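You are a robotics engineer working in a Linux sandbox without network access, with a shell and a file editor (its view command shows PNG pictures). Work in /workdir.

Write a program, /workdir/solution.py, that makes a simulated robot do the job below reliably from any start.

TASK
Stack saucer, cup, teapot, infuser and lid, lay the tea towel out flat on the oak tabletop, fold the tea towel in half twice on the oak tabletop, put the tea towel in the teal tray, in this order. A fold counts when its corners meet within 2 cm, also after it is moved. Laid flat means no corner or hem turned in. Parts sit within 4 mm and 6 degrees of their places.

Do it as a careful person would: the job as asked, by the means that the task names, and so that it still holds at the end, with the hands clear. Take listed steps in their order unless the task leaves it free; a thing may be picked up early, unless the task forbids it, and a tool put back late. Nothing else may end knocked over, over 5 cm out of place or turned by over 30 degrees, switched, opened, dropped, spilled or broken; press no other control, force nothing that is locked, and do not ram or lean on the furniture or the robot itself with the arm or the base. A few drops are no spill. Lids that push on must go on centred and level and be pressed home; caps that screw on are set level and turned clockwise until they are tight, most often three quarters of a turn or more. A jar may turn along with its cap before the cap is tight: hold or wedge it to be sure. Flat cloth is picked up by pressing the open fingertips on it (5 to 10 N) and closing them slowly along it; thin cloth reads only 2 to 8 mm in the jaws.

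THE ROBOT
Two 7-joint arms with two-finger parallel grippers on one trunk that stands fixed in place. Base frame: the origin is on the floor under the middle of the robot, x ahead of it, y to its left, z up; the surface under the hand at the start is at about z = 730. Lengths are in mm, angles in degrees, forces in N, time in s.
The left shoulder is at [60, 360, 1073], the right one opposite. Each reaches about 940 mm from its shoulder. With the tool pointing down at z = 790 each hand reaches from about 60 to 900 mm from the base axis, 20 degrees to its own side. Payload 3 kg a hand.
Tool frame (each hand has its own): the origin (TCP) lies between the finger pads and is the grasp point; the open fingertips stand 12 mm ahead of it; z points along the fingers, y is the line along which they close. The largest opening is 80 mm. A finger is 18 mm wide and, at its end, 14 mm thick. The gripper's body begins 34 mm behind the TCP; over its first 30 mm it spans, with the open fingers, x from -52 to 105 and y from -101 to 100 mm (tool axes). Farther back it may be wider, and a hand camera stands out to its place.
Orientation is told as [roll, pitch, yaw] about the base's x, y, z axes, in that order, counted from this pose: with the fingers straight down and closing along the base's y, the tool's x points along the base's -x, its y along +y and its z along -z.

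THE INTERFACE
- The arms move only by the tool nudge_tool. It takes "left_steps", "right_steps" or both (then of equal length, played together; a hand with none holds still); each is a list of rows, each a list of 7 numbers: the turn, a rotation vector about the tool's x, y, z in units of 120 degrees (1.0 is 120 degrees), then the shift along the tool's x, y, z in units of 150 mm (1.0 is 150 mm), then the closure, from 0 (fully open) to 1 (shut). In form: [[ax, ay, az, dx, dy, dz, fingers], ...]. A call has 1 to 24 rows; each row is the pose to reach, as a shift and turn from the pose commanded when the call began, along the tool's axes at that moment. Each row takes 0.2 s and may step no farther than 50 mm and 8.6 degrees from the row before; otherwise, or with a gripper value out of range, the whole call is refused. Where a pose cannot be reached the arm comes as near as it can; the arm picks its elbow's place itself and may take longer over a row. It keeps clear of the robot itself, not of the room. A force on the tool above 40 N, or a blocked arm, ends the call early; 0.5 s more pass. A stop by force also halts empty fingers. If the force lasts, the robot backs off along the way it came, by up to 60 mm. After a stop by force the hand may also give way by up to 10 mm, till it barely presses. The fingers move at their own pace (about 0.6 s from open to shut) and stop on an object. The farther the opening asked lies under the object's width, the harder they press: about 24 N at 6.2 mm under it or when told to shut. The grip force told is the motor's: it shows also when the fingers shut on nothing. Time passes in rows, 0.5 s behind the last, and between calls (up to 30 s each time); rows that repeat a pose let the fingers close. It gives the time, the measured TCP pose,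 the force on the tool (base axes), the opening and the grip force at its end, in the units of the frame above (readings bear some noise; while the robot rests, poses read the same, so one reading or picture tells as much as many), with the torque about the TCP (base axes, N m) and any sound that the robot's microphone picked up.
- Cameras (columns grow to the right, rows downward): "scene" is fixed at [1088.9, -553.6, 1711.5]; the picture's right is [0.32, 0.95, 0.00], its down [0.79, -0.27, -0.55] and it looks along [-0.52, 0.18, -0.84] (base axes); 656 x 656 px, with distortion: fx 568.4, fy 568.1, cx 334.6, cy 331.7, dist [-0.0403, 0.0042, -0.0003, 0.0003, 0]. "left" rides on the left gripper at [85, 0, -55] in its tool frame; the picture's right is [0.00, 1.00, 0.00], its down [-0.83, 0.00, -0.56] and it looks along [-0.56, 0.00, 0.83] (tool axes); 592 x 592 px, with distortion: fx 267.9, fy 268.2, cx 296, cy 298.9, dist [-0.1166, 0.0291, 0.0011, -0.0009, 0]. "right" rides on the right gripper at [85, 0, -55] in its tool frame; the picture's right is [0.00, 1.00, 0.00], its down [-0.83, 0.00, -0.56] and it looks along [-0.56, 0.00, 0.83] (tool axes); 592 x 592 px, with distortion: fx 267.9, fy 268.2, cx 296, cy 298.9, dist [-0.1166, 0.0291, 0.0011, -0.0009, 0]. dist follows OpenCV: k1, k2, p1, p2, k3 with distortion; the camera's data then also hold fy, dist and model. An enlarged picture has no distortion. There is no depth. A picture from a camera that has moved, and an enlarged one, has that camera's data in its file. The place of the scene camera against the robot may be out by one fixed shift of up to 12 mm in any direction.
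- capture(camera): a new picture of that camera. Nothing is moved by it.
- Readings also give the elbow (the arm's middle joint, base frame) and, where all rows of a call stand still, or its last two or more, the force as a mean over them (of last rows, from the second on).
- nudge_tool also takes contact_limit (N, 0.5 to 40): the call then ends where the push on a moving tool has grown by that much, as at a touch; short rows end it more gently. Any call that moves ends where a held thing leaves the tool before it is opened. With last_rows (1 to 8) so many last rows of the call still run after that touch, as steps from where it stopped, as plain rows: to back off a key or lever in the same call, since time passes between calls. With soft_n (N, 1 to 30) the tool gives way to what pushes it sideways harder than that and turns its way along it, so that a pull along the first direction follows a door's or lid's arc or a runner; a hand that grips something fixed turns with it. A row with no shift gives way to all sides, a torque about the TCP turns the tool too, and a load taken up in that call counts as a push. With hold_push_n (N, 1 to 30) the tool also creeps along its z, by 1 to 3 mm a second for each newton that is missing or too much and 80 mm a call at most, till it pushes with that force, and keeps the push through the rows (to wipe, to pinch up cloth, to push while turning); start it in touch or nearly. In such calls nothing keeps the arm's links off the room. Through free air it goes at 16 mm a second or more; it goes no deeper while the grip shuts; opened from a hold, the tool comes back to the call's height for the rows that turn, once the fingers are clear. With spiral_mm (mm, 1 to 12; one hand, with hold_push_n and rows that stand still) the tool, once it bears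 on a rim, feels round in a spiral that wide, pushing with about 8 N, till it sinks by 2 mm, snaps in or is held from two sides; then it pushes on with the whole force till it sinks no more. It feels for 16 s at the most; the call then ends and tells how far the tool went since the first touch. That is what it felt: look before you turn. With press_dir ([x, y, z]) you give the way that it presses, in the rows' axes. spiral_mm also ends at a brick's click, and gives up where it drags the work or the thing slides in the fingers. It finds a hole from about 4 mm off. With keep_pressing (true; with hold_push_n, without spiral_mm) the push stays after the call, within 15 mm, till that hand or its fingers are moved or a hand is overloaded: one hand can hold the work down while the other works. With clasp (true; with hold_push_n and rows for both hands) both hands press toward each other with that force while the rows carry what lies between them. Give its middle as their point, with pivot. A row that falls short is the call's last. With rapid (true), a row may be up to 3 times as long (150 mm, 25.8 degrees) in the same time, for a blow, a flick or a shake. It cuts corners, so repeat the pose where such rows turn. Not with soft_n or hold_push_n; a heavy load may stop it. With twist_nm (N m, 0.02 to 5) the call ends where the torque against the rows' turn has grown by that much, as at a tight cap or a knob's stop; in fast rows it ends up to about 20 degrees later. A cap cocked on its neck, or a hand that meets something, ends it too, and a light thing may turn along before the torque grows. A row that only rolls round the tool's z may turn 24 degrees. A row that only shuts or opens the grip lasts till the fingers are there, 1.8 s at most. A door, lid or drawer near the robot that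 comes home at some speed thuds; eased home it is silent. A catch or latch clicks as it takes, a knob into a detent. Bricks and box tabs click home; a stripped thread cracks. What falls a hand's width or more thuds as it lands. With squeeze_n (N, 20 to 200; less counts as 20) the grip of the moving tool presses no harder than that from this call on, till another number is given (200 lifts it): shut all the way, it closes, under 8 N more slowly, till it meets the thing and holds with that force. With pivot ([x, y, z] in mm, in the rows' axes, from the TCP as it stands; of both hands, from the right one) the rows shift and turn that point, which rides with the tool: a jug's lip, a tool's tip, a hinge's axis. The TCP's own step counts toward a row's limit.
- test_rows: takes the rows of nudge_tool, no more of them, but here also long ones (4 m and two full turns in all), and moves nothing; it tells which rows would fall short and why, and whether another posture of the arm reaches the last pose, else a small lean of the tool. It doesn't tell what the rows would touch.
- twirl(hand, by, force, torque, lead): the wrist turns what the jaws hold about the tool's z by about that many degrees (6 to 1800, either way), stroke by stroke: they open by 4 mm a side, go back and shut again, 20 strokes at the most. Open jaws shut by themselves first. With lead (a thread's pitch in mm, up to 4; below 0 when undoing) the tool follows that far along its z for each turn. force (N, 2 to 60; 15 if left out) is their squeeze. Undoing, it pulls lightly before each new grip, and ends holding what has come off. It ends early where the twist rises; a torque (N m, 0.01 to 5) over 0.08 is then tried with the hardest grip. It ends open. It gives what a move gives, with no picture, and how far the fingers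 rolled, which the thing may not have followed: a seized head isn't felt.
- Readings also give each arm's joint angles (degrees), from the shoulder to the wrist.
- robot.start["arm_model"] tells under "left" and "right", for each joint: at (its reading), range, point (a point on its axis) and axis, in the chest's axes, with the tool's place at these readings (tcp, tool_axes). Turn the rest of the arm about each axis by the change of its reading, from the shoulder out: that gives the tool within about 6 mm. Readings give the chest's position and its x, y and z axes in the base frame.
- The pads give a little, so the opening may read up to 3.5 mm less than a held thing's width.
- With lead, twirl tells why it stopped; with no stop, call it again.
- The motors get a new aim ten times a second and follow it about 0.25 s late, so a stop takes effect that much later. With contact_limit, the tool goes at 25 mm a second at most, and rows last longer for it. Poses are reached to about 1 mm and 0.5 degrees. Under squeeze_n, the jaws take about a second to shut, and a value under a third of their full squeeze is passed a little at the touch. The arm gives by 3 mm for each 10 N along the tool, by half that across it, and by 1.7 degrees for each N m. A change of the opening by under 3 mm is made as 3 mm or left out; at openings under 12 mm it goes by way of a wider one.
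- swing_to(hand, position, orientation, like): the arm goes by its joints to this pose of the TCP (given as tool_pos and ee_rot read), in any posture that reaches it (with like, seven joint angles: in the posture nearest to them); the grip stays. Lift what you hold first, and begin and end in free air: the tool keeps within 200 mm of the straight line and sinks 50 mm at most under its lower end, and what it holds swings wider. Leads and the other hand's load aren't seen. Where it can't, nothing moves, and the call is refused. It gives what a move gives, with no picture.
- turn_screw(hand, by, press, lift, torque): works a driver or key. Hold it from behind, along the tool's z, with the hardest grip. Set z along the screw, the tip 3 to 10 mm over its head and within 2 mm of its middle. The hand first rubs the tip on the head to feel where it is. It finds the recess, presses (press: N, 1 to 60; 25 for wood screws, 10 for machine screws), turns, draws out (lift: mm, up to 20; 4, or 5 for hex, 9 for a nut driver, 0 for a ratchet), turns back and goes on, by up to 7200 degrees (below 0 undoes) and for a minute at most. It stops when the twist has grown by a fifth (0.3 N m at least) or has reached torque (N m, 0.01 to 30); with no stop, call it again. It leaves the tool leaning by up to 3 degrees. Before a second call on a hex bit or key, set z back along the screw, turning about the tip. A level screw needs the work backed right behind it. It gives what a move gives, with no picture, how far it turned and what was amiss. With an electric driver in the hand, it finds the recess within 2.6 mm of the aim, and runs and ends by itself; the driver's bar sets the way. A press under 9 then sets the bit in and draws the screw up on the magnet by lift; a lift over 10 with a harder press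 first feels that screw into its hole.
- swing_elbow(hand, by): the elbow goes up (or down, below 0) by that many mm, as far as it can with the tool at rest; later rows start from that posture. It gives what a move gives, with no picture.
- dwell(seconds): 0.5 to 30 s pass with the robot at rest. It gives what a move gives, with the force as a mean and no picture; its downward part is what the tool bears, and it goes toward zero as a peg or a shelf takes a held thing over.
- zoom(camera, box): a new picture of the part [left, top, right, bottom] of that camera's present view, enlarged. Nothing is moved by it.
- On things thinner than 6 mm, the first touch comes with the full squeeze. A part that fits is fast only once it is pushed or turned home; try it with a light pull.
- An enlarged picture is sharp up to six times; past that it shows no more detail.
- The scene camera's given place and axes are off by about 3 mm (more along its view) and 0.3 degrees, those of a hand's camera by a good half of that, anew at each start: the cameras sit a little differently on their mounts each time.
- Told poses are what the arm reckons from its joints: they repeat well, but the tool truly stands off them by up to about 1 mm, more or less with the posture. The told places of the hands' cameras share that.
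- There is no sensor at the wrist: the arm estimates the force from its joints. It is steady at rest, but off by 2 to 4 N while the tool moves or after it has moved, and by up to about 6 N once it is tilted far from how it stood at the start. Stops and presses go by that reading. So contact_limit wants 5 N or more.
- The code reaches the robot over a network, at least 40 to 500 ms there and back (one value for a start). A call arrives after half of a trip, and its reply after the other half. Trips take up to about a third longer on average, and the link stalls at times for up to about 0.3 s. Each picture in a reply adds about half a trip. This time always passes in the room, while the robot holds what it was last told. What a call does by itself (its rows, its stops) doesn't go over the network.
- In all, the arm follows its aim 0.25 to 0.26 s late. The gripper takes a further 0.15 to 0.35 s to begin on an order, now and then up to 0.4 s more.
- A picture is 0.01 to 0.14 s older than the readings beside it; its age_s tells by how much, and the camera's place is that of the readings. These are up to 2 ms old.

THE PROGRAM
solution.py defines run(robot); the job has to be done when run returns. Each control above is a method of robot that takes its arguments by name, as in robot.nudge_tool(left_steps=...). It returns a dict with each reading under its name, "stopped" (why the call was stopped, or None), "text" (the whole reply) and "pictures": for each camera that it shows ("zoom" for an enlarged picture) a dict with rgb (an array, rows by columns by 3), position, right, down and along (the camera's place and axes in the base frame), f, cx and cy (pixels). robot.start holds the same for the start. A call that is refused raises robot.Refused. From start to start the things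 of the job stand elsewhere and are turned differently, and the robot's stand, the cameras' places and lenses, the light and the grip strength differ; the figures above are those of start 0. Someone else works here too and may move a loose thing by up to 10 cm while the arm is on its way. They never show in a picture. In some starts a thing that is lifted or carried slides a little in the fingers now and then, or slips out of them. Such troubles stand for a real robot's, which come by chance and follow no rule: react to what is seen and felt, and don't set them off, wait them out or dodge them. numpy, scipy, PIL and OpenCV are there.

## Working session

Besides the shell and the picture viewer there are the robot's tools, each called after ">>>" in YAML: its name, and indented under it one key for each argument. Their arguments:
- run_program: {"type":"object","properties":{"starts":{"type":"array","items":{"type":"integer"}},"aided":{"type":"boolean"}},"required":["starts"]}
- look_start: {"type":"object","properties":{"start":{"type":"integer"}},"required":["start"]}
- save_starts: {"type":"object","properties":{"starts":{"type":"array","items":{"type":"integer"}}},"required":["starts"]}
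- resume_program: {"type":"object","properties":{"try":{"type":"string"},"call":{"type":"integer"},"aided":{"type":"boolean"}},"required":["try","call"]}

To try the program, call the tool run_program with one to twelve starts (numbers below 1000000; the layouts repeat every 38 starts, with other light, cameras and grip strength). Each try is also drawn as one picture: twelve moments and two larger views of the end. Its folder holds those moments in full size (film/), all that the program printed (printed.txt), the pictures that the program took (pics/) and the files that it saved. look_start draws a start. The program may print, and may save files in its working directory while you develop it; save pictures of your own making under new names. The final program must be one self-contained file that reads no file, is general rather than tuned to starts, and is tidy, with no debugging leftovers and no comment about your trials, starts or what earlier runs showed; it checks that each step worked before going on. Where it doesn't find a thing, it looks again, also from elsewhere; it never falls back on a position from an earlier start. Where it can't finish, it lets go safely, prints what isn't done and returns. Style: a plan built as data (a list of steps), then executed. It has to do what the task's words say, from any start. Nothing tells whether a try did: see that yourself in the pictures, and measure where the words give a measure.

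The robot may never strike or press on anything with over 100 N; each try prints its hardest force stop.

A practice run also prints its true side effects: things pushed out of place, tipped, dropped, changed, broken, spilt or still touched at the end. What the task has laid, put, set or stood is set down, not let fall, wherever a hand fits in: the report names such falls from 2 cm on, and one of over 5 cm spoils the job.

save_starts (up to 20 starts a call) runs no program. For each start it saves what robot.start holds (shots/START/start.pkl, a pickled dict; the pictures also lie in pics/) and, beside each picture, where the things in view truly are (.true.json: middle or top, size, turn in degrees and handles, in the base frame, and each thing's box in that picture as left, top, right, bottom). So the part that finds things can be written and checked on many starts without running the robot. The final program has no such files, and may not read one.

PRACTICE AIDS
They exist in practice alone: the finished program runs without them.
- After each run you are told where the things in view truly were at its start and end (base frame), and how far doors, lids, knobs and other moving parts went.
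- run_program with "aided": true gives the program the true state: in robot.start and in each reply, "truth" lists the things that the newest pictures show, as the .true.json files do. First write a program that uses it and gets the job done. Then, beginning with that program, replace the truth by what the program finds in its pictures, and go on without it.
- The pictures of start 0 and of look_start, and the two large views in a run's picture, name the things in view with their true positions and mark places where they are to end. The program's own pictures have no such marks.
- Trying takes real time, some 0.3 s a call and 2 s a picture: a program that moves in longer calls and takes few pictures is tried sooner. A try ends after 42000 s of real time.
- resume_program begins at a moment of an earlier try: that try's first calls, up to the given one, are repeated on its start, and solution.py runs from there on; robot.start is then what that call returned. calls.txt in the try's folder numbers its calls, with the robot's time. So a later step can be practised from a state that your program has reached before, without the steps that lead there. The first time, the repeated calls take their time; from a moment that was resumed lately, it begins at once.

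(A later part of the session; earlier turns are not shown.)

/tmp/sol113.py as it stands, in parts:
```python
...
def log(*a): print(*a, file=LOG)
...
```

View /workdir/view/a.png

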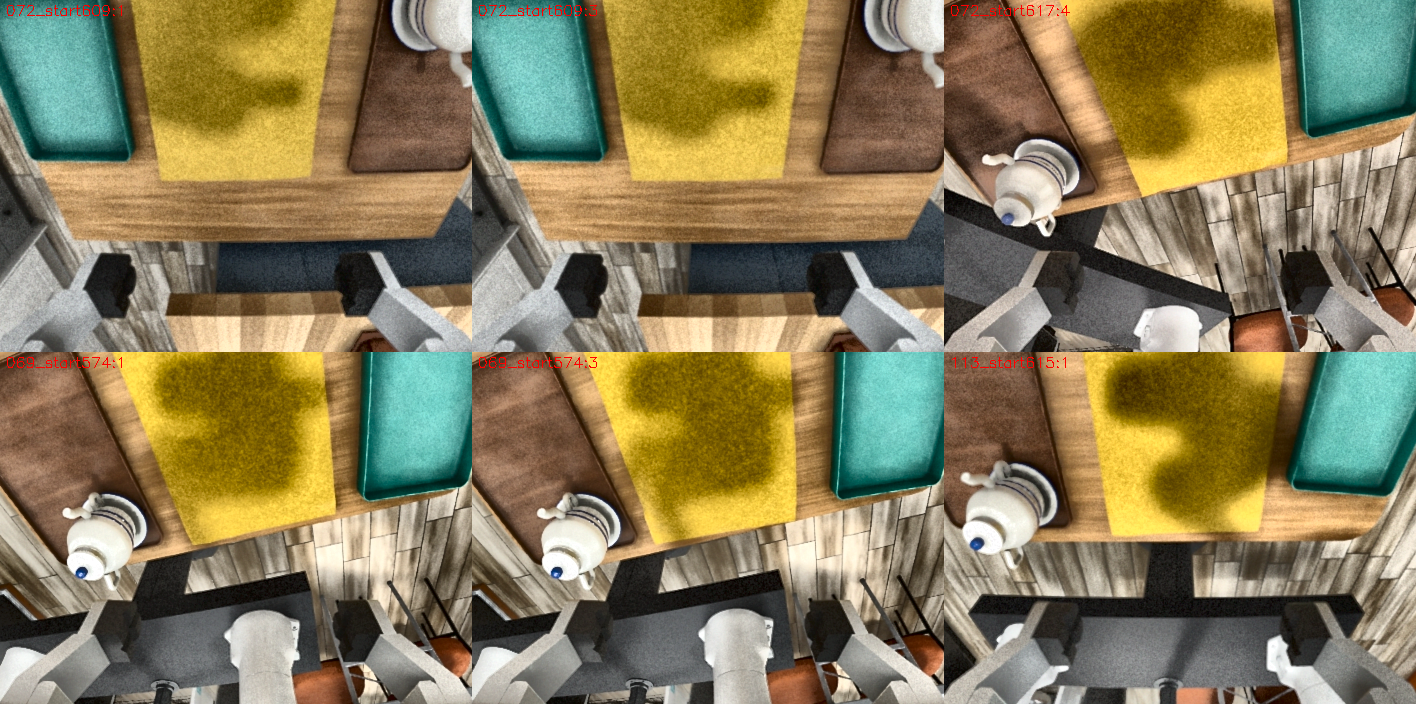

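```bash
cd /workdir; cat > /tmp/f2kinds.py <<'E'
import glob,re,sys,numpy as np,ast
for f in sorted(sum([glob.glob('/workdir/runs/%s_*/log.txt'%r) for r in sys.argv[1:]],[])):
    name=f.split('/')[3][:12].replace('_start','/'); step=None; fz=None; w=None; f1=None
    for l in open(f):
        m=re.search(r'> STEP (.*?) [\d.]+ \d+$',l)
        if m: step=m[1]
        m=re.search(r'> flat .*TRUE(\[\[.*?\]\]) ([\d.]+)',l)
        if m: fz=[c[2] for c in ast.literal_eval(m[1])]
        m=re.search(r'MISS pinched.* w (\[.*?\])',l)
        if m: w=m[1]
        m=re.search(r'MISS fold (\S+) f1 (\S+) max (\d+)',l)
        if m and step=='fold the tea towel in half':
            C=np.array(ast.literal_eval(m[1])); f1=C; up=[0,1] if C[:2,2].sum()>C[2:,2].sum() else [3,2]
            s1='f1 d=%s %s z%s'%((C[0]-C[3])[:2],(C[1]-C[2])[:2],C[:,2])
        if m and step=='fold the tea towel in half again':
            C=np.array(ast.literal_eval(m[1])); 
            print(name,'flatz',str(fz).replace(' ',''),s1.replace('  ',' '),'| w',w,'sp',m[3],m[1])
E
python /tmp/f2kinds.py 069 072 113 | cut -c1-190
```

```text
069/571 flatz [1,1,1,1] f1 d=[ 9 -3] [ 5 -1] z[2 2 3 5] | w [6.2, 3.0] sp 18 [[0,-1,3],[-7,-2,5],[-3,-2,6],[10,5,1]]
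069/573 flatz [7,1,1,7] f1 d=[12 0] [6 3] z[1 1 1 8] | w [4.6, 4.1] sp 20 [[4,1,4],[-7,5,3],[-6,0,5],[9,-6,1]]
069/573 flatz [1,3,1,8] f1 d=[-3 10] [-11 13] z[5 4 1 1] | w [3.0, 3.5] sp 22 [[-4,0,9],[14,-4,1],[-3,1,1],[-7,3,1]]
069/577 flatz [11,1,2,1] f1 d=[-1 2] [-6 1] z[12 1 1 1] | w [3.4, 4.6] sp 28 [[0,3,16],[17,4,3],[-5,-8,1],[-11,0,3]]
069/577 flatz [6,1,1,1] f1 d=[-4 -2] [-5 -4] z[8 1 1 1] | w [4.6, 5.3] sp 17 [[10,-4,1],[-4,-2,3],[-6,2,2],[-1,3,1]]
069/577 flatz [9,3,1,1] f1 d=[-3 5] [-4 6] z[9 5 2 1] | w [3.8, 4.6] sp 17 [[-8,-1,10],[7,3,1],[2,-2,2],[-1,0,4]]
069/579 flatz [1,1,2,2] f1 d=[-8 -4] [-5 -2] z[1 3 1 1] | w [3.8, 3.4] sp 17 [[-5,-3,4],[11,-4,1],[-2,2,2],[-5,5,2]]
069/579 flatz [1,1,1,1] f1 d=[-5 9] [-9 10] z[1 6 4 1] | w [6.1, 3.8] sp 23 [[-3,6,5],[11,-5,1],[-2,-11,1],[-6,10,3]]
069/582 flatz [5,1,1,1] f1 d=[-6 -4] [-6 2] z[5 2 1 1] | w [11.3, 13.3] sp 191 [[22,-73,7],[19,-72,6],[45,59,1],[-86,86,1]]
069/582 flatz [1,4,2,1] f1 d=[ 9 -3] [ 5 -4] z[2 1 8 5] | w [3.9, 4.3] sp 21 [[-5,4,6],[-2,3,5],[14,-5,1],[-7,-2,8]]
069/596 flatz [1,1,1,1] f1 d=[ 6 -5] [ 4 -1] z[1 1 2 1] | w [5.5, 3.1] sp 29 [[-8,2,4],[4,2,1],[16,-5,1],[-12,2,5]]
069/596 flatz [1,1,1,3] f1 d=[-4 5] [-10  2] z[5 1 2 1] | w [3.5, 3.1] sp 20 [[10,-2,1],[-10,-3,3],[-8,2,2],[8,2,2]]
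072/608 flatz [1,1,1,1] f1 d=[-3 -2] [ 4 -3] z[1 1 2 2] | w [3.7, 3.2] sp 13 [[-4,0,3],[-5,2,2],[8,-1,1],[1,0,4]]
072/608 flatz [1,1,1,9] f1 d=[-6 7] [-6 5] z[2 1 1 1] | w [3.2, 3.7] sp 15 [[-6,-2,6],[9,-1,1],[-1,2,1],[-2,2,2]]
072/609 flatz [1,1,1,4] f1 d=[-4 2] [-7 2] z[2 3 1 1] | w [4.1, 4.6] sp 13 [[7,-2,1],[-2,-4,6],[-5,4,3],[-1,3,2]]
072/609 flatz [1,1,2,1] f1 d=[6 4] [2 3] z[1 1 4 1] | w [3.4, 4.1] sp 12 [[-4,0,2],[-2,3,1],[9,1,1],[-2,-4,3]]
072/610 flatz [1,1,4,1] f1 d=[-7 7] [-7 6] z[8 2 1 5] | w [3.8, 3.1] sp 22 [[5,-7,7],[7,0,1],[-13,4,1],[1,3,8]]
072/611 flatz [1,1,1,6] f1 d=[-2 1] [-1 -1] z[2 3 1 1] | w [6.5, 6.7] sp 15 [[9,-1,1],[-1,-1,5],[-6,1,3],[-2,2,1]]
072/611 flatz [8,1,1,1] f1 d=[ 8 -7] [ 6 -6] z[1 1 2 1] | w [3.8, 3.1] sp 20 [[-8,4,3],[-5,5,5],[2,-6,4],[11,-3,1]]
072/615 flatz [12,1,1,3] f1 d=[ 5 -1] [ 1 -5] z[1 1 2 5] | w [3.4, 3.4] sp 23 [[-9,-1,1],[14,4,3],[1,1,1],[-7,-4,5]]
072/615 flatz [5,1,1,1] f1 d=[-4 5] [-6 4] z[9 1 1 1] | w [3.8, 12.0] sp 114 [[21,-52,1],[-6,-23,1],[-52,35,3],[37,40,1]]
072/617 flatz [1,10,4,13] f1 d=[ 1 -6] [ 4 -3] z[ 1 1 5 15] | w [3.4, 3.8] sp 30 [[-8,0,1],[-7,-5,3],[0,-10,10],[15,15,1]]
072/617 flatz [1,12,5,9] f1 d=[ 7 -11] [ 1 -7] z[ 5 1 6 13] | w [3.6, 3.1] sp 41 [[-9,5,1],[-12,5,2],[-5,-1,9],[27,-10,1]]
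072/617 flatz [3,16,6,8] f1 d=[ 4 -11] [ 2 -9] z[ 3 1 5 13] | w [3.4, 3.1] sp 43 [[-11,6,1],[-13,7,2],[-3,-3,10],[28,-9,1]]
072/620 flatz [1,5,1,2] f1 d=[ 5 -7] [ 2 -10] z[4 1 2 4] | w [3.8, 3.0] sp 19 [[-8,3,1],[-7,2,2],[8,-8,2],[7,3,1]]
072/623 flatz [1,1,1,1] f1 d=[-1 3] [-7 2] z[2 4 1 1] | w [3.3, 4.4] sp 31 [[19,-10,1],[-5,3,8],[-7,7,3],[-7,1,1]]
072/634 flatz [1,1,1,1] f1 d=[-1 -4] [-3 -8] z[3 2 1 1] | w [3.4, 3.3] sp 15 [[7,0,1],[6,-2,6],[-9,0,3],[-4,2,2]]
072/634 flatz [1,1,1,1] f1 d=[ 23 -15] [ 0 -12] z[1 1 2 1] | w [7.8, 3.6] sp 54 [[-14,22,1],[-15,10,1],[5,-15,1],[24,-17,1]]
072/634 flatz [1,1,1,12] f1 d=[-5 8] [1 0] z[ 1 1 3 13] | w [5.0, 4.3] sp 18 [[-8,-2,2],[-6,1,1],[10,-2,1],[3,3,16]]
072/640 flatz [1,1,1,1] f1 d=[8 2] [4 5] z[1 1 3 1] | w [4.5, 3.4] sp 18 [[-7,4,2],[-5,4,1],[10,-4,1],[2,-4,3]]
072/640 flatz [6,1,2,1] f1 d=[-3 -6] [-6 -8] z[8 2 1 2] | w [3.8, 3.4] sp 16 [[8,-2,1],[0,-4,7],[-7,2,1],[-2,4,1]]
072/640 flatz [9,1,1,1] f1 d=[ 8 -3] [ 2 -4] z[1 1 2 2] | w [5.2, 4.3] sp 18 [[-6,-6,5],[-4,1,4],[8,6,5],[3,0,2]]
113/571 flatz [1,1,1,1] f1 d=[ 5 -4] [ 2 -5] z[1 1 2 2] | w [6.3, 4.3] sp 12 [[-4,1,4],[-3,-1,3],[9,1,1],[-2,-1,5]]
113/579 flatz [1,1,1,1] f1 d=[-4 2] [-3 -2] z[2 2 1 1] | w [3.4, 4.6] sp 11 [[6,-3,1],[1,0,5],[-4,1,2],[-3,2,1]]
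113/579 flatz [1,2,1,14] f1 d=[0 7] [-4 11] z[2 3 1 1] | w [3.8, 4.2] sp 46 [[-10,2,7],[33,-10,1],[-12,5,1],[-11,3,2]]
113/602 flatz [1,1,3,2] f1 d=[ 4 -1] [ 2 -7] z[1 1 4 4] | w [3.8, 4.6] sp 25 [[-5,3,1],[-9,-3,3],[-1,-6,7],[15,6,3]]
113/602 flatz [1,2,8,11] f1 d=[-23 22] [-8 5] z[1 4 1 1] | w [3.8, 3.5] sp 27 [[-1,-7,5],[8,-9,1],[-16,1,1],[9,15,4]]
113/610 flatz [1,1,1,1] f1 d=[-3 -5] [-5 -4] z[2 2 1 1] | w [6.6, 4.5] sp 14 [[0,-1,7],[9,0,1],[-4,1,1],[-5,0,5]]
113/613 flatz [1,1,1,6] f1 d=[3 1] [ 1 -3] z[1 1 2 8] | w [4.3, 4.0] sp 17 [[-4,1,5],[1,-1,4],[8,-1,1],[-5,1,12]]
113/615 flatz [5,1,6,1] f1 d=[-3 2] [-5 -2] z[22 1 1 19] | w [3.5, 4.5] sp 19 [[9,0,1],[-1,-5,3],[0,-5,1],[-8,10,1]]
113/615 flatz [2,1,2,1] f1 d=[ 2 -2] [ 2 -7] z[1 5 4 3] | w [3.5, 4.6] sp 30 [[-7,-1,1],[-10,6,1],[18,-4,1],[-2,-1,6]]
113/617 flatz [1,10,1,1] f1 d=[5 1] [20 17] z[1 1 1 3] | w [3.4, 6.1] sp 26 [[-9,-1,3],[13,14,4],[0,-9,1],[-4,-5,7]]
113/623 flatz [4,5,8,1] f1 d=[7 2] [-1 -3] z[ 1 1 10 2] | w [7.4, 3.0] sp 16 [[-4,5,2],[2,-3,2],[-4,-2,15],[6,0,1]]
113/634 flatz [5,1,1,1] f1 d=[-19 -21] [-6 -9] z[6 3 5 3] | w [5.4, 4.6] sp 22 [[-1,-6,1],[10,-7,13],[-9,4,20],[0,8,2]]
113/634 flatz [1,1,6,13] f1 d=[-19  9] [-5 -5] z[1 3 1 1] | w [4.3, 4.8] sp 141 [[16,-44,1],[26,-49,1],[-7,14,1],[-35,79,1]]
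```

```bash
cd /workdir; cat dev/core.py
```

```text
import re
import time
from contextlib import suppress
from dataclasses import dataclass, replace
from functools import partial
from itertools import combinations, product

import cv2
import numpy as np
from scipy import ndimage, optimize
from scipy.spatial.transform import Rotation

HANDS = ("left", "right")
TABLE_Z = 730.0
UP = np.array([0.0, 0.0, 1.0])
TOOL_DOWN = np.diag([-1.0, 1.0, -1.0])
SHOULDER = {"left": np.array([60.0, 360.0, 1073.0]), "right": np.array([60.0, -360.0, 1073.0])}
CAMERA_AT = np.array([85.0, 0.0, -55.0])
CAMERA_AXES = np.array([[0.0, 1.0, 0.0], [-0.8281, 0.0, -0.5606], [-0.5606, 0.0, 0.8281]])
TIP = 12.0
OPEN = 80.0
HAND_BODY = np.array([(x, y, z) for x in (-35, 35) for y in (-101, -50, 0, 50, 101) for z in (-34, -100)]
                     + [(x, y, z) for x in (-52, 70, 105) for y in (-22, 22) for z in (-34, -85)]
                     + [(55 * np.cos(a), 55 * np.sin(a), z) for a in np.arange(8) * np.pi / 4 for z in (-140, -210)])
BALLS = np.array([50.0, 50.0, 42.0, 55.0, 62.0, 65.0, 60.0, 60.0, 65.0, 70.0, 105.0])
WRIST, ELBOW = 5, 8
LEANS = np.array(sorted(np.arange(-36.0, 66.0, 4.0), key=abs))
EASY_POSTURE = [-30.0, -42.0, -20.0, 148.0, -14.0, 70.0, 12.0]
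IMPOSSIBLE = 1e4


# ---------------------------------------------------------------- geometry

def norm(v):
    return np.linalg.norm(v, axis=-1)


def unit(v):
    v = np.asarray(v, float)
    return v / np.maximum(norm(v), 1e-9)[..., None]


def wrap(angle, period=360.0):
    return (angle + period / 2) % period - period / 2


def heading(v):
    return np.degrees(np.arctan2(v[..., 1], v[..., 0]))


def bearing(angle):
    angle = np.radians(angle)
    return np.stack([np.cos(angle), np.sin(angle), 0.0 * angle], -1)


def lacking(value, wanted, scale=10.0):
    """A cost that grows as a value falls short of what is wanted."""
    return (np.maximum(wanted - value, 0.0) / scale) ** 2


def ramp(x, low, high):
    return np.clip((x - low) / (high - low), 0.0, 1.0)


def at_height(p, z):
    return np.asarray(p, float) * [1.0, 1.0, 0.0] + UP * z


def turn(axis, angle):
    x, y, z = unit(axis)
    cross = np.array([[0.0, -z, y], [z, 0.0, -x], [-y, x, 0.0]])
    return np.eye(3) + np.sin(np.radians(angle)) * cross + (1 - np.cos(np.radians(angle))) * cross @ cross


def tipped(axis):
    """The shortest turn that takes the vertical to this axis."""
    return turn((-axis[1], axis[0], 0.0), np.degrees(np.arccos(np.clip(axis[2], -1, 1))))


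def angle_between(a, b):
    return float(np.degrees(Rotation.from_matrix(a.T @ b).magnitude()))


def tool_axes(yaw, lean=0.0, toward=None):
    """Fingers down at this yaw, then leant so that they point toward the given heading."""
    toward = yaw if toward is None else toward
    return turn(bearing(toward - 90), lean) @ turn(UP, yaw) @ TOOL_DOWN


def yaw_of(axes):
    """The yaw that tool_axes was given for these axes."""
    return heading(tipped(-axes[:, 2]).T @ axes[:, 1]) - 90.0


def other(hand):
    return "left" if hand == "right" else "right"


def azimuth(hand, p):
    return heading(p - SHOULDER[hand])


def wrist_roll(hand, p, yaw):
    """How far the last joint stands from the middle of its range at this yaw (it ends at 164)."""
    return wrap(yaw - azimuth(hand, p) - (45.0 if hand == "right" else -45.0))


def wrist_centre(hand, p, pointing):
    """Where the arm's wrist is when the fingers point this way at p."""
    forearm = unit(bearing(azimuth(hand, p - 207.0 * pointing)) - 0.3 * UP)
    return p - 207.0 * pointing - 88.0 * unit(forearm - pointing * np.sum(forearm * pointing, -1, keepdims=True))


def spare_reach(hand, p, pointing=-UP):
    """How far the arm is from being fully stretched or fully bent."""
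    distance = norm(wrist_centre(hand, p, pointing) - SHOULDER[hand])
    return np.minimum(distance - 228.0, 712.0 - distance)


def strain(hand, p, axes):
    """A cost that grows as a pose nears the limits of the arm and is huge beyond them."""
    spare = (spare_reach(hand, p, axes[:, 2]) / 40.0, (160.0 - abs(wrist_roll(hand, p, yaw_of(axes)))) / 30.0)
    return sum(30.0 * lacking(x, 1.0, 1.0) + (x < 0) * IMPOSSIBLE for x in spare)


def pointing_for_reach(hand, p, aside=0.0):
    """The way the tool points at p with the least lean along the arm, and whether it reaches at all."""
    p, leans = p[..., None, :], np.radians(LEANS)[:, None]
    pointings = unit(bearing(azimuth(hand, p)) * np.sin(leans) - UP * np.cos(leans) + (aside * np.ones(3))[..., None, :])
    spare = np.minimum(spare_reach(hand, p, pointings), 10.0)
    return np.take_along_axis(pointings, np.argmax(spare, -1)[..., None, None], -2)[..., 0, :], spare.max(-1) > 5.0


def leant_for_reach(hand, p, yaw, aside=0.0):
    return tipped(-pointing_for_reach(hand, p, aside)[0]) @ tool_axes(yaw)


def tool_sides(pointing, yaw):
    """The ways from a tool's axis to its camera and along which it closes."""
    across = unit(np.cross(bearing(yaw), pointing))
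    return np.cross(across, pointing), across


def arm_balls(hand, p, pointing, yaw):
    """The middles of balls, with the radii BALLS, that cover the arm from the gripper to the shoulder.

    The wrist's housing stands out to the arm's left.
    """
    shoulder, wrist = SHOULDER[hand], wrist_centre(hand, p, pointing)
    outward, distance = unit(wrist - shoulder), np.clip(norm(wrist - shoulder), 100.0, 718.0)[..., None]
    along = (326.0 ** 2 - 393.0 ** 2 + distance ** 2) / (2 * distance)
    elbow = shoulder + outward * along + unit(UP - outward * outward[..., 2:]) * np.sqrt(326.0 ** 2 - along ** 2)
    body, (camera, across) = p - 66.0 * pointing, tool_sides(pointing, yaw)
    forearm = np.linspace(wrist + 25.0 * unit(np.cross(UP, outward)), elbow, 4)
    return np.stack(np.broadcast_arrays(body - 62.0 * across, body + 62.0 * across, body + 70.0 * camera, p - 130.0 * pointing,
                                        p - 207.0 * pointing, *forearm, (elbow + shoulder) / 2, shoulder), -2)


def wrist_bend(hand, balls):
    """How far the tool is bent down from the forearm's axis. Bent up, the wrist may flip over on its way back."""
    outward = bearing(azimuth(hand, balls[..., 3, :]))
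    forearm, tool = (np.degrees(np.arctan2(np.sum(v * outward, -1), -v[..., 2]))
                     for v in (balls[..., WRIST, :] - balls[..., ELBOW, :], balls[..., 3, :] - balls[..., 4, :]))
    return forearm - tool - 12.0


def chatter_cost(hand, p, pointing=-UP):
    """With its wrist close to the shoulder, an arm is folded up and chatters as it presses."""
    distance = norm((p - 207.0 * pointing - SHOULDER[hand])[..., :2])
    return 60.0 * ramp(485.0 - distance, 0.0, 40.0) + lacking(distance, 450.0, 6.0) + (distance < 375.0) * IMPOSSIBLE


def posed_balls(hand, p, axes):
    return arm_balls(hand, p, axes[:, 2], yaw_of(axes))


def arm_gap(first, second):
    """How far the balls of two arms stay apart; a single point stands for a shoulder."""
    radii = BALLS[:, None] + BALLS[-second.shape[-2]:]
    return (norm(first[..., :, None, :] - second[..., None, :, :]) - radii).min((-1, -2))


def crowding(first, second):
    """A cost that grows as the two arms near each other."""
    gap = arm_gap(first, second)
    return lacking(gap, 100.0, 12.0) + lacking(gap, 40.0, 3.0) + (gap < 5.0) * IMPOSSIBLE


def column_cost(balls):
    """A cost that grows as a hand nears the columns that the arms stand on."""
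    hand = balls[..., :5, :]
    room = np.min([norm((hand - top)[..., :2]) - BALLS[:5] for top in SHOULDER.values()], 0)
    return lacking(np.maximum(room, hand[..., 2] - 1050.0).min(-1), 125.0, 3.0)


def hand_points(p, axes, gap):
    """Points on the outside of the fingers, the gripper, its camera and the wrist."""
    fingers = [(x, side * (gap / 2 + y), z) for x in (-9, 9) for side in (-1, 1)
               for y, z in ((0, TIP), (14, TIP), (22, -15))]
    return p + np.vstack([fingers, HAND_BODY]) @ axes.T


# ---------------------------------------------------------------- cameras

class View:
    """A picture with its camera model. A hand's camera is given the opening of its fingers.

    tones holds redness, yellowness and brightness, all logarithmic so that shade changes only the last.
    """

    def __init__(self, picture, gap=None):
        self.rgb = np.asarray(picture["rgb"])
        self.origin = np.asarray(picture["position"], float)
        self.axes = np.array([picture["right"], picture["down"], picture["along"]], float)
        self.focal = np.array([picture["f"], picture.get("fy") or picture["f"]], float)
        self.centre = np.array([picture["cx"], picture["cy"]], float)
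        dist = picture.get("dist")
        self.dist = np.zeros(5) if dist is None else np.asarray(dist, float)
        self.gap = gap
        r, g, b = np.moveaxis(np.log(cv2.GaussianBlur(self.rgb.astype(np.float32), (0, 0), 0.7) + 4.0), -1, 0)
        self.tones = np.stack([r - g, g - b, (r + g + b) / 3], -1)

    def distort(self, xy):
        k1, k2, p1, p2, k3 = self.dist
        x, y = xy[..., 0], xy[..., 1]
        r2 = np.minimum(x * x + y * y, 6.0)
        k = 1 + r2 * (k1 + r2 * (k2 + r2 * k3))
        return np.stack([x * k + 2 * p1 * x * y + p2 * (r2 + 2 * x * x),
                         y * k + p1 * (r2 + 2 * y * y) + 2 * p2 * x * y], -1)

    def slopes(self, points):
        local = (np.asarray(points, float) - self.origin) @ self.axes.T
        return local[..., :2] / np.maximum(local[..., 2:], 1e-3)

    def project(self, points):
        return self.distort(self.slopes(points)) * self.focal + self.centre

    def sample(self, image, points):
        """The image's values at these points, and which of them lie in the picture clear of the hand."""
        xy = self.slopes(points)
        pixels = self.distort(xy) * self.focal + self.centre
        seen = np.all((pixels >= 1) & (pixels <= np.array(self.rgb.shape[1::-1]) - 2), -1)
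        if self.gap is not None:
            across, down = np.abs(xy[..., 0]), xy[..., 1]
            beside = across * (100.0 - 45.0 * np.clip(down - 0.3, 0, 1)) - self.gap / 2
            seen &= (down < 0.2) | ((down < 0.72) & ((beside < -3.0) | (beside > 22.0 + 45.0 * (down - 0.2))))
        flat = np.clip(pixels, -9, 9999).reshape(-1, 2).astype(np.float32)
        padded = np.resize(flat, (len(flat) // 1024 + 1, 1024, 2))
        values = cv2.remap(image, padded, None, cv2.INTER_LINEAR, borderMode=cv2.BORDER_REPLICATE)
        return values.reshape(-1, *image.shape[2:])[:len(flat)].reshape(seen.shape + image.shape[2:]), seen


# ---------------------------------------------------------------- motion

class Rig:
    """The robot, driven by absolute poses in the base frame."""

    def __init__(self, robot):
        self.robot = robot
        self.reading = robot.start
        self.aim = {hand: self.pose(hand) for hand in HANDS}
        self.gap = {hand: self.width(hand) if self.width(hand) > 10 else 0.0 for hand in HANDS}
        self.cast = {}

    def call(self, control, **arguments):
        reply = getattr(self.robot, control)(**arguments)
        if "left_tool_pos" in reply:
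            self.reading = reply
        return reply

    def pose(self, hand):
        rotation = Rotation.from_euler("xyz", self.reading[hand + "_ee_rot"], degrees=True)
        return np.array(self.reading[hand + "_tool_pos"], float), rotation.as_matrix() @ TOOL_DOWN

    def width(self, hand):
        return float(self.reading[hand + "_width"])

    def force(self, hand):
        return np.array(self.reading.get(hand + "_mean force", self.reading[hand + "_wrist_force"]), float)

    def view(self, camera, picture):
        view = View(picture, self.width(camera) if camera in HANDS else None)
        view.tones -= self.cast.get(camera, 0.0)
        return view

    def capture(self, camera):
        return self.view(camera, self.call("capture", camera=camera)["pictures"][camera])

    def zoom(self, hand, point, radius):
        """An enlarged picture of the hand's camera that shows so many mm round a point."""
        p, axes = self.pose(hand)
        lens = View(self.robot.start["pictures"][hand])
        local = CAMERA_AXES @ (axes.T @ (point - p) - CAMERA_AT)
        half = float(np.clip(lens.focal[0] * radius * norm(local) / local[2] ** 2, 50, 290))
        middle = np.clip(lens.distort(local[:2] / local[2]) * lens.focal + lens.centre, half, lens.rgb.shape[0] - half)
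        box = [int(x) for x in (*(middle - half), *(middle + half))]
        return self.view(hand, self.call("zoom", camera=hand, box=box)["pictures"]["zoom"])

    def samples(self, legs, step, swing):
        """Cuts legs ({hand: (position, axes, gap)}, None = as before) into rows that the arms may take."""
        hands = [hand for hand in HANDS if any(hand in leg for leg in legs)]
        now = {hand: (*self.aim[hand], self.gap[hand]) for hand in hands}
        rows = []
        for leg in legs:
            goal = {}
            for hand in hands:
                wanted = tuple(leg.get(hand, ())) + (None,) * 3
                goal[hand] = tuple(old if new is None else new for old, new in zip(now[hand], wanted))
            count = leg.get("rows", 1)
            for hand in hands:
                count = max(count, norm(goal[hand][0] - now[hand][0]) / step,
                            angle_between(now[hand][1], goal[hand][1]) / swing)
            count = int(np.ceil(count - 0.01))
            for share in np.arange(1, count + 1) / max(count, 1):
                row = {}
                for hand in hands:
                    (p, axes, gap), (q, goal_axes, goal_gap) = now[hand], goal[hand]
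                    spin = Rotation.from_matrix(axes.T @ goal_axes).as_rotvec()
                    row[hand] = (p + (q - p) * share, axes @ Rotation.from_rotvec(spin * share).as_matrix(),
                                 gap + (goal_gap - gap) * share)
                rows.append(row)
            now = goal
        return rows

    def steps(self, hand, rows):
        """A hand's rows as the robot takes them, with turns that go on past half a round."""
        (origin, base), spin, steps = self.aim[hand], np.zeros(3), []
        for p, axes, gap in (row[hand] for row in rows):
            short = Rotation.from_matrix(base.T @ axes).as_rotvec(degrees=True)
            spin = min(short, short - 360.0 * unit(short), key=lambda option: norm(option - spin))
            closure = np.clip(round(1 - gap / OPEN, 6), 0, 1)
            steps.append([float(v) for v in (*spin / 120.0, *base.T @ (p - origin) / 150.0, closure)])
        return steps

    def near(self, row, slack):
        """Whether the hands stand within so many mm of a row's poses, and a third as many degrees."""
        return all(norm(self.pose(hand)[0] - p) < slack and angle_between(self.pose(hand)[1], axes) < slack / 3.0
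                   for hand, (p, axes, _) in row.items())

    def play(self, legs, step=48.0, swing=8.4, persist=0, slack=15.0, **options):
        """Runs the legs and tells whether the hands got to their end.

        A call ends early where soft cloth shifts in the fingers as if it were lost, or where a row falls a little
        short; persist goes on so many times.
        """
        rows = self.samples(legs, step, swing)
        while rows:
            part, rows = rows[:21], rows[21:]
            reply = self.call("nudge_tool", **{hand + "_steps": self.steps(hand, part) for hand in part[0]}, **options)
            lost = re.search(r"row (\d+).*left the tool", reply["stopped"] or "")
            short = re.search(r"as far as the arm can: row (\d+)", reply["text"])
            exact = self.near(part[-1], 15.0) and not (reply["stopped"] or short or "hold_push_n" in options)
            for hand, (p, axes, gap) in part[-1].items():
                self.aim[hand], self.gap[hand] = (p, axes) if exact else self.pose(hand), gap
            if reply["stopped"] or not self.near(part[-1], slack):
                done = min(int((lost or short or (0, 1))[1]), len(part))
                if not (persist and (lost or short and not reply["stopped"] and self.near(part[done - 1], 30.0))):
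                    return False
                rows, persist = self.samples(part[done - bool(lost):] + rows, step, swing), persist - 1
        return True

    def shortfall(self, legs):
        """How badly the arms would miss these legs: the mm by which one row falls short, thrice unless it is the last."""
        gaps = [arm_gap(*(posed_balls(hand, *row.get(hand, self.aim[hand])[:2]) for hand in HANDS))
                for row in [{}] + self.samples(legs, 60.0, 30.0)]
        if min(gaps) < min(-5.0, gaps[0] - 3.0):
            return np.inf
        rows = self.samples(legs, 1500.0, 200.0)[:24]
        reply = self.call("test_rows", **{hand + "_steps": self.steps(hand, rows) for hand in rows[0]})
        misses = [re.match(r"row (\d+) .*?short by ([\d.]+)", str(reply[key])) for key in reply if "would fall short" in key]
        return sum((float(miss[2]) + 1.0) * (1 if int(miss[1]) == len(rows) else 3) if miss else np.inf for miss in misses)

    def can(self, legs):
        return self.shortfall(legs) == 0

    def swing(self, hand, p, axes, posture):
        """Goes by the joints to a pose in free air, in the posture nearest to the given one, if there is a way."""
        orientation = Rotation.from_matrix(axes @ TOOL_DOWN).as_euler("xyz", degrees=True)
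        try:
            self.call("swing_to", hand=hand, position=p.tolist(), orientation=orientation.tolist(), like=posture)
        except self.robot.Refused:
            return
        self.aim[hand] = self.pose(hand)

    def twisted(self, hand):
        """Whether the upper arm has turned about itself, or would as it passes the vertical, and so wound up the shoulder."""
        _, forward, roll = self.reading[hand + "_joint angles"][:3]
        return abs(roll) > 60.0 or (forward < 0.0 and abs(roll - EASY_POSTURE[2]) > 20.0)

    def unflip(self, hand):
        """Turns a wrist back that has flipped over, rising as it does so."""
        joints, (p, axes) = list(self.reading[hand + "_joint angles"]), self.aim[hand]
        if abs(joints[4]) > 110.0 and joints[5] < 0.0:
            joints[4:6], p = (0.0, 60.0), at_height(p, max(p[2], TABLE_Z + 330.0))
            self.swing(hand, p, leant_for_reach(hand, p, yaw_of(axes)), joints)

    def raise_elbows(self, *hands):
        """Brings elbows that have drifted sideways back up, where the plans expect them."""
        for hand in hands:
            if norm(self.reading[hand + "_elbow"] - posed_balls(hand, *self.aim[hand])[ELBOW]) > 45.0:
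                self.call("swing_elbow", hand=hand, by=120.0)

    def settle(self, *hands):
        """Lets the hands come to rest and counts further steps from where they truly are."""
        self.play([{hand: () for hand in hands}])
        for hand in hands:
            self.aim[hand] = self.pose(hand)

    def route(self, hand, start, goal, gap=None, parts=4):
        """Poses from start to goal that keep off the shoulder and turn the wrist the way its joint allows."""
        ends = [(norm(p[:2] - SHOULDER[hand][:2]), azimuth(hand, p), p[2], wrist_roll(hand, p, yaw_of(axes)),
                 *axes[:, 2]) for p, axes in (start, goal)]
        poses = []
        for radius, angle, z, roll, *pointing in np.linspace(*np.array(ends), parts + 1)[1:-1]:
            p = at_height(SHOULDER[hand] + bearing(angle) * radius, z)
            yaw = roll - wrist_roll(hand, p, 0.0)
            axes = tipped(-unit(pointing)) @ tool_axes(yaw)
            poses.append((p, axes if spare_reach(hand, p, axes[:, 2]) > 4.0 else leant_for_reach(hand, p, yaw), gap))
        return poses + [(*goal, gap)]

    def move(self, hand, *poses, **options):
        return self.play([{hand: pose} for pose in poses], **options)
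```

```bash
cd /workdir; cat dev/job.py; cat dev/mock.py
```

```text
# ---------------------------------------------------------------- the workplace

RANKS = np.array([0, 1, 2, 3, 5, 7, 10, 15, 22, 32, 50, 80, 120, 200])


class Failed(Exception):
    """A step did not come out as it should."""


class Stuck(Failed):
    """The arms find no way to go on from where they are."""


class Lost(Failed):
    """A thing is nowhere on the table, so trying again is of no use."""


class Job:
    """The robot together with what it has found out about the table."""

    def __init__(self, robot):
        self.rig = Rig(robot)
        self.table = self.tray = self.tea_tray = None
        self.placings, self.homes, self.under = {}, {}, {}
        self.towel = self.outline = self.crease = None
        self.cornered, self.rounds, self.respread, self.winding = set(), 0, 0, 0.0
        self.failures = []

    def holds(self, hand):
        return self.rig.gap[hand] < 13.0 and self.rig.width(hand) > 0.6

    def free_hands(self):
        return [hand for hand in HANDS if not self.holds(hand)]

    def posts(self, skip=()):
        """What stands on the table, as upright cylinders: x, y, radius, top."""
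        posts = [(0.0, 0.0, 0.0, 0.0)]
        for part, placing in self.placings.items():
            if part not in skip:
                posts.append((*placing.foot[:2], part.radius, placing.foot[2] + part.height))
                posts += [(*(placing.foot + bearing(placing.handle) * r)[:2], 8.0, placing.foot[2] + h + 6.0)
                          for r, h in part.limbs]
        for frame, half, height in ((self.tray, TRAY_HALF, TRAY_RIM), (self.tea_tray, TEA_TRAY_HALF, TEA_TRAY_RIM)):
            if frame:
                rim = frame.grid(*half, half[0] / 8)
                posts += [(*p[:2], 6.0, TABLE_Z + height) for p in (*rim[0], *rim[-1], *rim[:, 0], *rim[:, -1])]
        return np.array(posts)

    def clearance(self, p, axes, gap, posts):
        """How far the hand stays from the posts, from the table and from whatever lies beyond its far edge."""
        points = hand_points(p, axes, gap)
        beside = norm(points[:, None, :2] - posts[:, :2]) - posts[:, 2]
        room = min(np.maximum(beside, points[:, None, 2] - posts[:, 3]).min(),
                   points[-len(HAND_BODY):, 2].min() - TABLE_Z)
        return min(room, TABLE_HALF[0] - self.table.local(points)[:, 0].max()) if self.table else room

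    def pose_cost(self, hand, p, axes, gap, posts):
        """The arm's strain in a pose plus a cost for coming near anything, the other arm included if it is busy."""
        cost = strain(hand, p, axes)
        if cost < IMPOSSIBLE:
            room = self.clearance(p, axes, gap, posts)
            cost += 10.0 * lacking(room, 25.0) + (room < 4.0) * IMPOSSIBLE
            arm = posed_balls(other(hand), *self.rig.aim[other(hand)])
            balls = posed_balls(hand, p, axes)
            cost += crowding(balls, arm if self.holds(other(hand)) else arm[-1:]) + column_cost(balls)
        return cost

    def turn_cost(self, hand, p, axes):
        """A small cost for the turn of the wrist that the way to a pose takes."""
        here, now = self.rig.aim[hand]
        return abs(wrist_roll(hand, p, yaw_of(axes)) - wrist_roll(hand, here, yaw_of(now))) / 30.0

    def way(self, hand, p, axes, gap):
        """The poses of the lowest way to a pose that passes over everything."""
        here, now = self.rig.aim[hand]
        posts = self.posts()
        for floor in np.arange(TABLE_Z + 60.0, TABLE_Z + 330.0, 40.0):
            start, goal = ((at_height(q, max(q[2], floor)), r) for q, r in ((here, now), (p, axes)))
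            poses = self.rig.route(hand, start, goal, gap, 8)
            if all(self.clearance(q, r, OPEN, posts) > 25.0 for q, r, _ in poses):
                break
        return [start, *self.rig.route(hand, start, goal, gap), (p, axes)]

    def legs_to(self, goals):
        """The legs that take empty hands to poses, given as {hand: (position, axes, gap)}."""
        ways = {hand: self.way(hand, *goal) for hand, goal in goals.items()}
        return [dict(zip(ways, poses), rows=0) for poses in zip(*ways.values())] + [{hand: () for hand in goals}]

    def go(self, goals):
        if not self.rig.play(self.legs_to(goals), persist=2):
            raise Stuck("the way of the " + " and the ".join(goals) + " hand was barred")

    def go_to_best(self, options):
        """Takes a hand to the cheapest option (cost, hand, position, axes) that a dry run finds a way to."""
        options = sorted((option for option in options if option[0] < IMPOSSIBLE), key=lambda option: option[0])
        for rank in RANKS[RANKS < len(options)]:
            _, hand, p, axes = options[rank]
            self.park(other(hand))
            if self.rig.can(self.legs_to({hand: (p, axes, OPEN)})):
                self.go({hand: (p, axes, OPEN)})
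                return hand
        raise Failed("no hand gets to where it could look from")

    def park(self, *hands):
        """Takes those of these hands that are free out of the way, and brings an elbow back that has drifted."""
        goals = {}
        for hand in self.free_hands():
            self.rig.unflip(hand)
        for hand in hands:
            angle = 50.0 if hand == "left" else -50.0
            p = at_height(SHOULDER[hand] + bearing(angle) * 350.0, 1090.0)
            if not self.holds(hand) and norm(self.rig.aim[hand][0] - p) > 20.0:
                goals[hand] = (p, tool_axes(angle), OPEN)
        for _ in range(3):
            if not goals or self.rig.can(self.legs_to(goals)):
                break
            self.rig.raise_elbows(*HANDS)
            for hand in self.free_hands():
                self.back_away(hand)
        if goals:
            self.rig.play(self.legs_to(goals), persist=3)
        for hand, (p, axes, _) in goals.items():
            if norm(self.rig.aim[hand][0] - p) > 200.0:
                raise Stuck("the way of the %s hand was barred" % hand)
            if norm(self.rig.aim[hand][0] - p) > 5.0 or self.rig.twisted(hand):
                self.rig.swing(hand, p, axes, EASY_POSTURE)

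    def back_away(self, hand):
        """Moves a hand a little, the way that takes its arm farthest from the other one."""
        rig, posts, options = self.rig, self.posts(), []
        (p, axes), arm = rig.aim[hand], posed_balls(other(hand), *self.rig.aim[other(hand)])
        room = min(self.clearance(p, axes, rig.gap[hand], posts) - 1.0, 20.0)
        for angle, far, up in product(np.arange(0.0, 360.0, 30.0), (70.0, 130.0), (0.0, 60.0, 140.0)):
            q = p + bearing(angle) * far + UP * up
            pose = (q, axes if far < 100.0 else leant_for_reach(hand, q, yaw_of(axes)))
            rows = [row[hand] for row in rig.samples([{hand: pose}], 30.0, 15.0)]
            if all(self.clearance(*row, posts) > room for row in rows):
                options.append((strain(hand, *pose) - np.mean([arm_gap(posed_balls(hand, *row[:2]), arm) for row in rows]), pose))
        options.sort(key=lambda option: option[0])
        for rank in RANKS[RANKS < len(options)]:
            if rig.can([{hand: options[rank][1]}]):
                rig.move(hand, options[rank][1])
                return

    def look(self, target, distance):
        """A picture of a point from above, by the hand that gets there best."""
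        posts, options = self.posts(), []
        for hand, yaw, lean in product(self.free_hands(), np.arange(0.0, 360.0, 20.0), (-17.0, -8.0, 0.0, 10.0, 20.0, 30.0)):
            axes = tool_axes(yaw, lean)
            p = target - axes @ (unit((-0.3, 0.0, 1.0)) * distance + CAMERA_AT)
            cost = self.pose_cost(hand, p, axes, OPEN, posts) + self.turn_cost(hand, p, axes) + (lean + 17.0) / 2
            options.append((cost + norm(p - self.rig.aim[hand][0]) / 60.0, hand, p, axes))
        return self.capture(self.go_to_best(options))

    def hover(self, target, distance, hands=HANDS, last=None):
        """Takes a hand over a point, so that its wrist can turn half round there, to about the yaw last."""
        posts, options = self.posts(), []
        for hand, yaw, lean in product(hands, np.arange(0.0, 360.0, 15.0), (0.0, -12.0, 12.0, -24.0, 24.0)):
            pair = [tool_axes(yaw + half_turn, lean, azimuth(hand, target)) for half_turn in (180.0, 0.0)]
            p = target - pair[0][:, 2] * distance
            cost = sum(self.pose_cost(hand, p, axes, OPEN, posts) for axes in pair) + abs(lean)
            cost += self.turn_cost(hand, p, pair[0]) + (0.0 if last is None else abs(wrap(yaw - last)) / 10.0)
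            options.append((cost + norm(p - self.rig.aim[hand][0]) / 60.0, hand, p, pair[0]))
        return self.go_to_best(options)

    def turn_half_round(self, hand):
        """Two looks half a turn apart cancel how the camera sits on its mount."""
        p, axes = self.rig.aim[hand]
        roll = np.copysign(90.0, wrist_roll(hand, p, yaw_of(axes)))
        self.rig.move(hand, (p, axes @ turn(UP, roll)), (p, axes @ turn(UP, 2 * roll)), (), swing=20.0)

    def capture(self, camera):
        """A picture in white light; a camera's first one of the tabletop tells its colour cast."""
        view = self.rig.capture(camera)
        if self.table and camera not in self.rig.cast:
            cast = colour_cast(view, self.table)
            if cast is not None:
                self.rig.cast[camera] = cast
                view.tones -= cast
        return view


def see_tray(job):
    """Finds the teal tray again, since it may have been moved."""
    views = []
    for place in (job.tray.centre, job.table.at(-60.0, -220.0), job.table.at(60.0, -240.0)):
        views.append(job.look(place, 400.0))
        tray = find_tray(views, job.table, tealness, TRAY_HALF, TRAY_RIM)
        if tray:
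            note('tray seen', tray, job.tray)
            job.tray = tray
            return
    raise Failed("the teal tray was not found")


def survey(job):
    """Finds the table, the trays and the tea things."""
    rig = job.rig
    views = [rig.view(camera, picture) for camera, picture in rig.robot.start["pictures"].items()]
    job.table = job.table or find_table(views)
    if job.table is None:
        job.park(*HANDS)
        views += [rig.capture("scene")] + [job.look(np.array([520.0, y, TABLE_Z]), 420.0) for y in (-250.0, 250.0)]
        job.table = find_table(views)
    if job.table is None:
        raise Failed("the table was not found")
    views = [job.look(job.table.at(-60.0, v), 400.0) for v in (-220.0, 240.0)]
    job.table = find_table(views + [rig.view("scene", rig.robot.start["pictures"]["scene"])]) or job.table
    for u, v in ((40.0, 280.0), (-60.0, 0.0), (-150.0, 300.0), (60.0, -240.0)):
        views.append(job.look(job.table.at(u, v), 370.0))
        job.tray = find_tray(views, job.table, tealness, TRAY_HALF, TRAY_RIM)
        job.tea_tray = find_tray(views, job.table, brownness, TEA_TRAY_HALF, TEA_TRAY_RIM)
        job.placings = search_parts(views, PARTS, job.table)
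        if job.tray and job.tea_tray and len(job.placings) == len(PARTS):
            break
    else:
        raise Failed("a tray or one of the tea things was not found")
    for part in (CUP, TEAPOT):
        job.placings[part].handle = handle_heading(views, part, job.placings[part])
    job.capture("scene")
    job.towel = job.table.at(-60.0, 0.0)
# smoke test of solution.py on a kinematics-free mock robot: python dev/mock.py START [-v]
import sys, pickle, json, inspect as insp, numpy as np, cv2, time
from scipy.spatial.transform import Rotation
G={'__name__':'sol'}; exec(compile(open('/workdir/solution.py').read(),'solution.py','exec'),G)
globals().update({k:G[k] for k in ('Frame','TOOL_DOWN','CAMERA_AT','CAMERA_AXES','UP','Placing','PARTS','bearing','norm','unit','at_height')})
N=int(sys.argv[1]); S=pickle.load(open('/workdir/shots/%d/start.pkl'%N,'rb')); T={}
for c in ('scene','left','right'):
    d=json.load(open('/workdir/shots/%d/pics/000_%s.true.json'%(N,c)))
    for t in (d if isinstance(d,list) else d['things']): T[t['name']]=t
t=T['oak tabletop']; TB=Frame(np.array(t.get('top',t.get('centre')),float),t['yaw']+90)
def rect(u,v,a,b): return TB.at(u+np.array([-a,a,a,-a])/2,v+np.array([-b,-b,b,b])/2)
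class Mock:
    class Refused(Exception): pass
    def __init__(s):
        s.start=dict(S,truth=list(T.values())); s.r={k:v for k,v in S.items() if k not in('pictures','truth')}; s.t=0; s.state='heap'; s.rounds=0; s.calls=0
        s.pose={h:(np.array(S[h+'_tool_pos'],float),Rotation.from_euler('xyz',S[h+'_ee_rot'],degrees=True).as_matrix()@TOOL_DOWN) for h in('left','right')}
    def reply(s,stopped=None,**k):
        for h,(p,a) in s.pose.items(): s.r[h+'_tool_pos']=p.round(2).tolist(); s.r[h+'_ee_rot']=Rotation.from_matrix(a@TOOL_DOWN).as_euler('xyz',degrees=True).round(2).tolist()
        s.r['time_s']=round(s.t,1); s.calls+=1; return dict(s.r,stopped=stopped,text='',**k)
    def frames(s): return {f.function:f.frame.f_locals for f in insp.stack(0)}
    def nudge_tool(s,**k):
        F=s.frames(); stopped=None
        for h in('left','right'):
            rows=k.get(h+'_steps')
            if not rows: continue
            R=np.array(rows); assert 1<=len(R)<=24 and R.shape[1]==7 and np.isfinite(R).all()
            assert norm(np.diff(np.vstack([np.zeros(3),R[:,3:6]*150]),axis=0)).max()<=(150.01 if k.get('rapid') else 50.01)
            q=Rotation.from_rotvec(np.vstack([np.zeros(3),R[:,:3]*120]),degrees=True); d=(q[:-1].inv()*q[1:]).as_rotvec(degrees=True)
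            assert np.all((norm(d)<(25.8 if k.get('rapid') else 8.61))|((norm(d[:,:2])<1e-3)&(norm(d)<24))),d
            p,a=s.pose[h]; r=R[-1].copy()
            if 'stretch' in F: stopped='touch'; r[3:6]*=max(0,1-(30 if F['stretch']['longest']>400 else 60)/2/norm(r[3:6]*150))
            if 'lower' in F and 'contact_limit' in k: stopped='touch'; r[3:6]*=1-F['lower']['beyond']/norm(r[3:6]*150)
            p,a=p+a@r[3:6]*150,a@q[-1].as_matrix()
            if 'hold_push_n' in k: p=at_height(p,744.)
            s.pose[h]=(p,a); w=80*(1-r[6]); part=next((f['part'] for f in F.values() if isinstance(f.get('part'),G['Part'])),None)
            s.r[h+'_width']=w if w>1 else part.jaws[1] if part and part.jaws else 2.0
            if 1<w<2.5 or (w<1 and 'pinch_double' in F): s.r[h+'_width']=4.3
            s.r[h+'_elbow']=G['posed_balls'](h,p,a)[8].tolist(); s.r[h+'_finger_force']=0.
            if 'lay_fold' in F: s.lay=(F['lay_fold'].get('lay'),0)
        s.t+=0.2*len(R)+0.8
        if 'release' in F and F['release']['hands']: s.dropped=s.pose[F['release']['hands'][0]][0]
        if 'spread' in F and 'stretch' in F: s.rounds+=1
        for name in('spread','draw_onto_table','fold_across','fold_again','put_away'):
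            if name in F and 'release' in F and 'move_towel' not in F: s.state=name
        return s.reply(stopped)
    def test_rows(s,**k):
        assert all(len(v)<=24 for v in k.values()); return {'text':''}
    def swing_to(s,**k): return s.reply()
    def swing_elbow(s,**k): return s.reply()
    def dwell(s,**k): return s.reply()
    def towel(s):
        F=s.frames()
        if 'take_next_corner' in F:
            f=F['take_next_corner']; tip=at_height(f['places'][max(f['places'])],730); p=at_height(f['held'],730); w=np.cross(UP,unit(p-tip))*np.sign(np.cross(p-tip,TB.u)[2])*150
            return np.array([tip,p,tip+w])
        J=G['JOB'][0]
        if 'spread' in F: return rect(-120,G['lane'](J),330,270)
        if 'gathered_width' in F: return F['gathered_width']['frame'].at(np.array([-99,99,99,-99]),np.array([-120,-120,120,120]))
        def fr(a,b): return Frame(J.towel,J.crease).at(np.array([-a,a,a,-a])/2,np.array([-b,-b,b,b])/2)
        if s.state=='draw_onto_table' and s.rounds==1: return np.array([TB.at(-276,-160),TB.at(60,-160),TB.at(116,-100),TB.at(116,110),TB.at(-276,110)])
        if s.state=='fold_across' or (s.state=='fold_again' and 'bring_within_reach' in F): return fr(199,275)
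        if s.state=='fold_again': return fr(140,198)
        if s.state=='put_away': return G['tray_frame'](J).at(np.array([-99,99,99,-99]),np.array([-70,-70,70,70]))
        if s.state=='heap': return TB.at([-70,-105,-20,80,-10],[30,-75,-40,100,70])
        return rect(-120,G['lane'](J),340,270) if s.state=='spread' else rect(-80,G['lane'](J),397,273)
    def capture(s,camera,name=None):
        pic=dict(S['pictures'][camera])
        if camera!='scene':
            p,a=s.pose[camera]; ax=CAMERA_AXES@a.T; pic.update(position=p+a@CAMERA_AT,right=ax[0],down=ax[1],along=ax[2])
        n=pic['rgb'].shape[0]; px=np.stack(np.meshgrid(np.arange(n),np.arange(n)),-1).reshape(-1,1,2).astype(np.float32)
        xy=cv2.undistortPoints(px,np.array([[pic['f'],0,pic['cx']],[0,pic['fy'],pic['cy']],[0,0,1]]),np.array(pic['dist'],float))[:,0]
        ray=np.c_[xy,np.ones(len(xy))]@np.array([pic['right'],pic['down'],pic['along']]); o=np.array(pic['position'])
        rgb=np.full((n*n,3),90,np.uint8)
        for poly,h,col in((rect(0,0,572,840),0,(185,144,98)),(rect(-71,278,350,240),14,(150,95,62)),(rect(-80,-300,250,182),35,(50,125,125)),(s.towel(),2,(190,200,70))):
            P=o+ray*((730+h-o[2])/np.minimum(ray[:,2:],-1e-3)); m=np.zeros((1500,1500),np.uint8)
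            cv2.fillPoly(m,[((poly[:,:2]+[200,900])*16).astype(np.int32)],1,shift=4); ij=np.clip(np.round(P[:,:2]+[200,900]),0,1499).astype(int)
            rgb[m[ij[:,1],ij[:,0]]>0]=col
        F=s.frames()
        if 'take_lowest_corner' in F:
            top=s.pose[F['take_lowest_corner']['holder']][0]; L=400 if F['take_short_edge']['count']==0 else 450; tip=top+[40,-30,-L]
            V=G['View'](dict(pic,rgb=np.zeros((n,n,3),np.uint8))); m=np.full((n,n,3),90,np.uint8)
            for poly in ([tip,tip+[60,60,80],tip+[0,0,200],tip+[-60,-60,80]],): cv2.fillPoly(m,[V.project(np.array(poly)).astype(np.int32)],(190,200,70))
            rgb=m
        pic['rgb']=rgb.reshape(n,n,3); return s.reply(pictures={name or camera:pic})
    def zoom(s,camera,box): return s.capture(camera,'zoom')
AT=[(-176,230),(-41,230),(47,307),(-106,353),(-193,353)]
G['search_parts']=lambda views,parts,table,taken=():{p:Placing(TB.at(*AT[PARTS.index(p)],4.),UP) for p in parts}
G['handle_heading']=lambda v,p,pl: pl.handle or TB.angle+90
G['fit_part']=lambda v,p,g,search=6.:(Placing(g.foot.copy(),g.axis,g.handle),0.7)
G['mark_match']=lambda *a,**k:0.9
G['study']=lambda job:None; G['START']=N; G['LOOP']=False; G['LIMIT']=900
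if 'log' in G:
    cv2.imwrite=lambda *a:None; G['os'].makedirs=lambda *a,**k:None; G['open']=lambda *a:open('/dev/null','wb')
    G['log']=lambda *a: print(*[(str(x)[-700:] if 'Traceback' in str(x) else str(x))[:1500 if 'Traceback' in str(x) else 200] for x in a]) if '-v' in sys.argv or any(k in ' '.join(map(str,a)) for k in('FAILED','Traceback')) else None
m=Mock(); t=time.time(); G['run'](m); print(N,'state',m.state,'sim s',round(m.t),'calls',m.calls,'cpu %.0f'%(time.time()-t))
```

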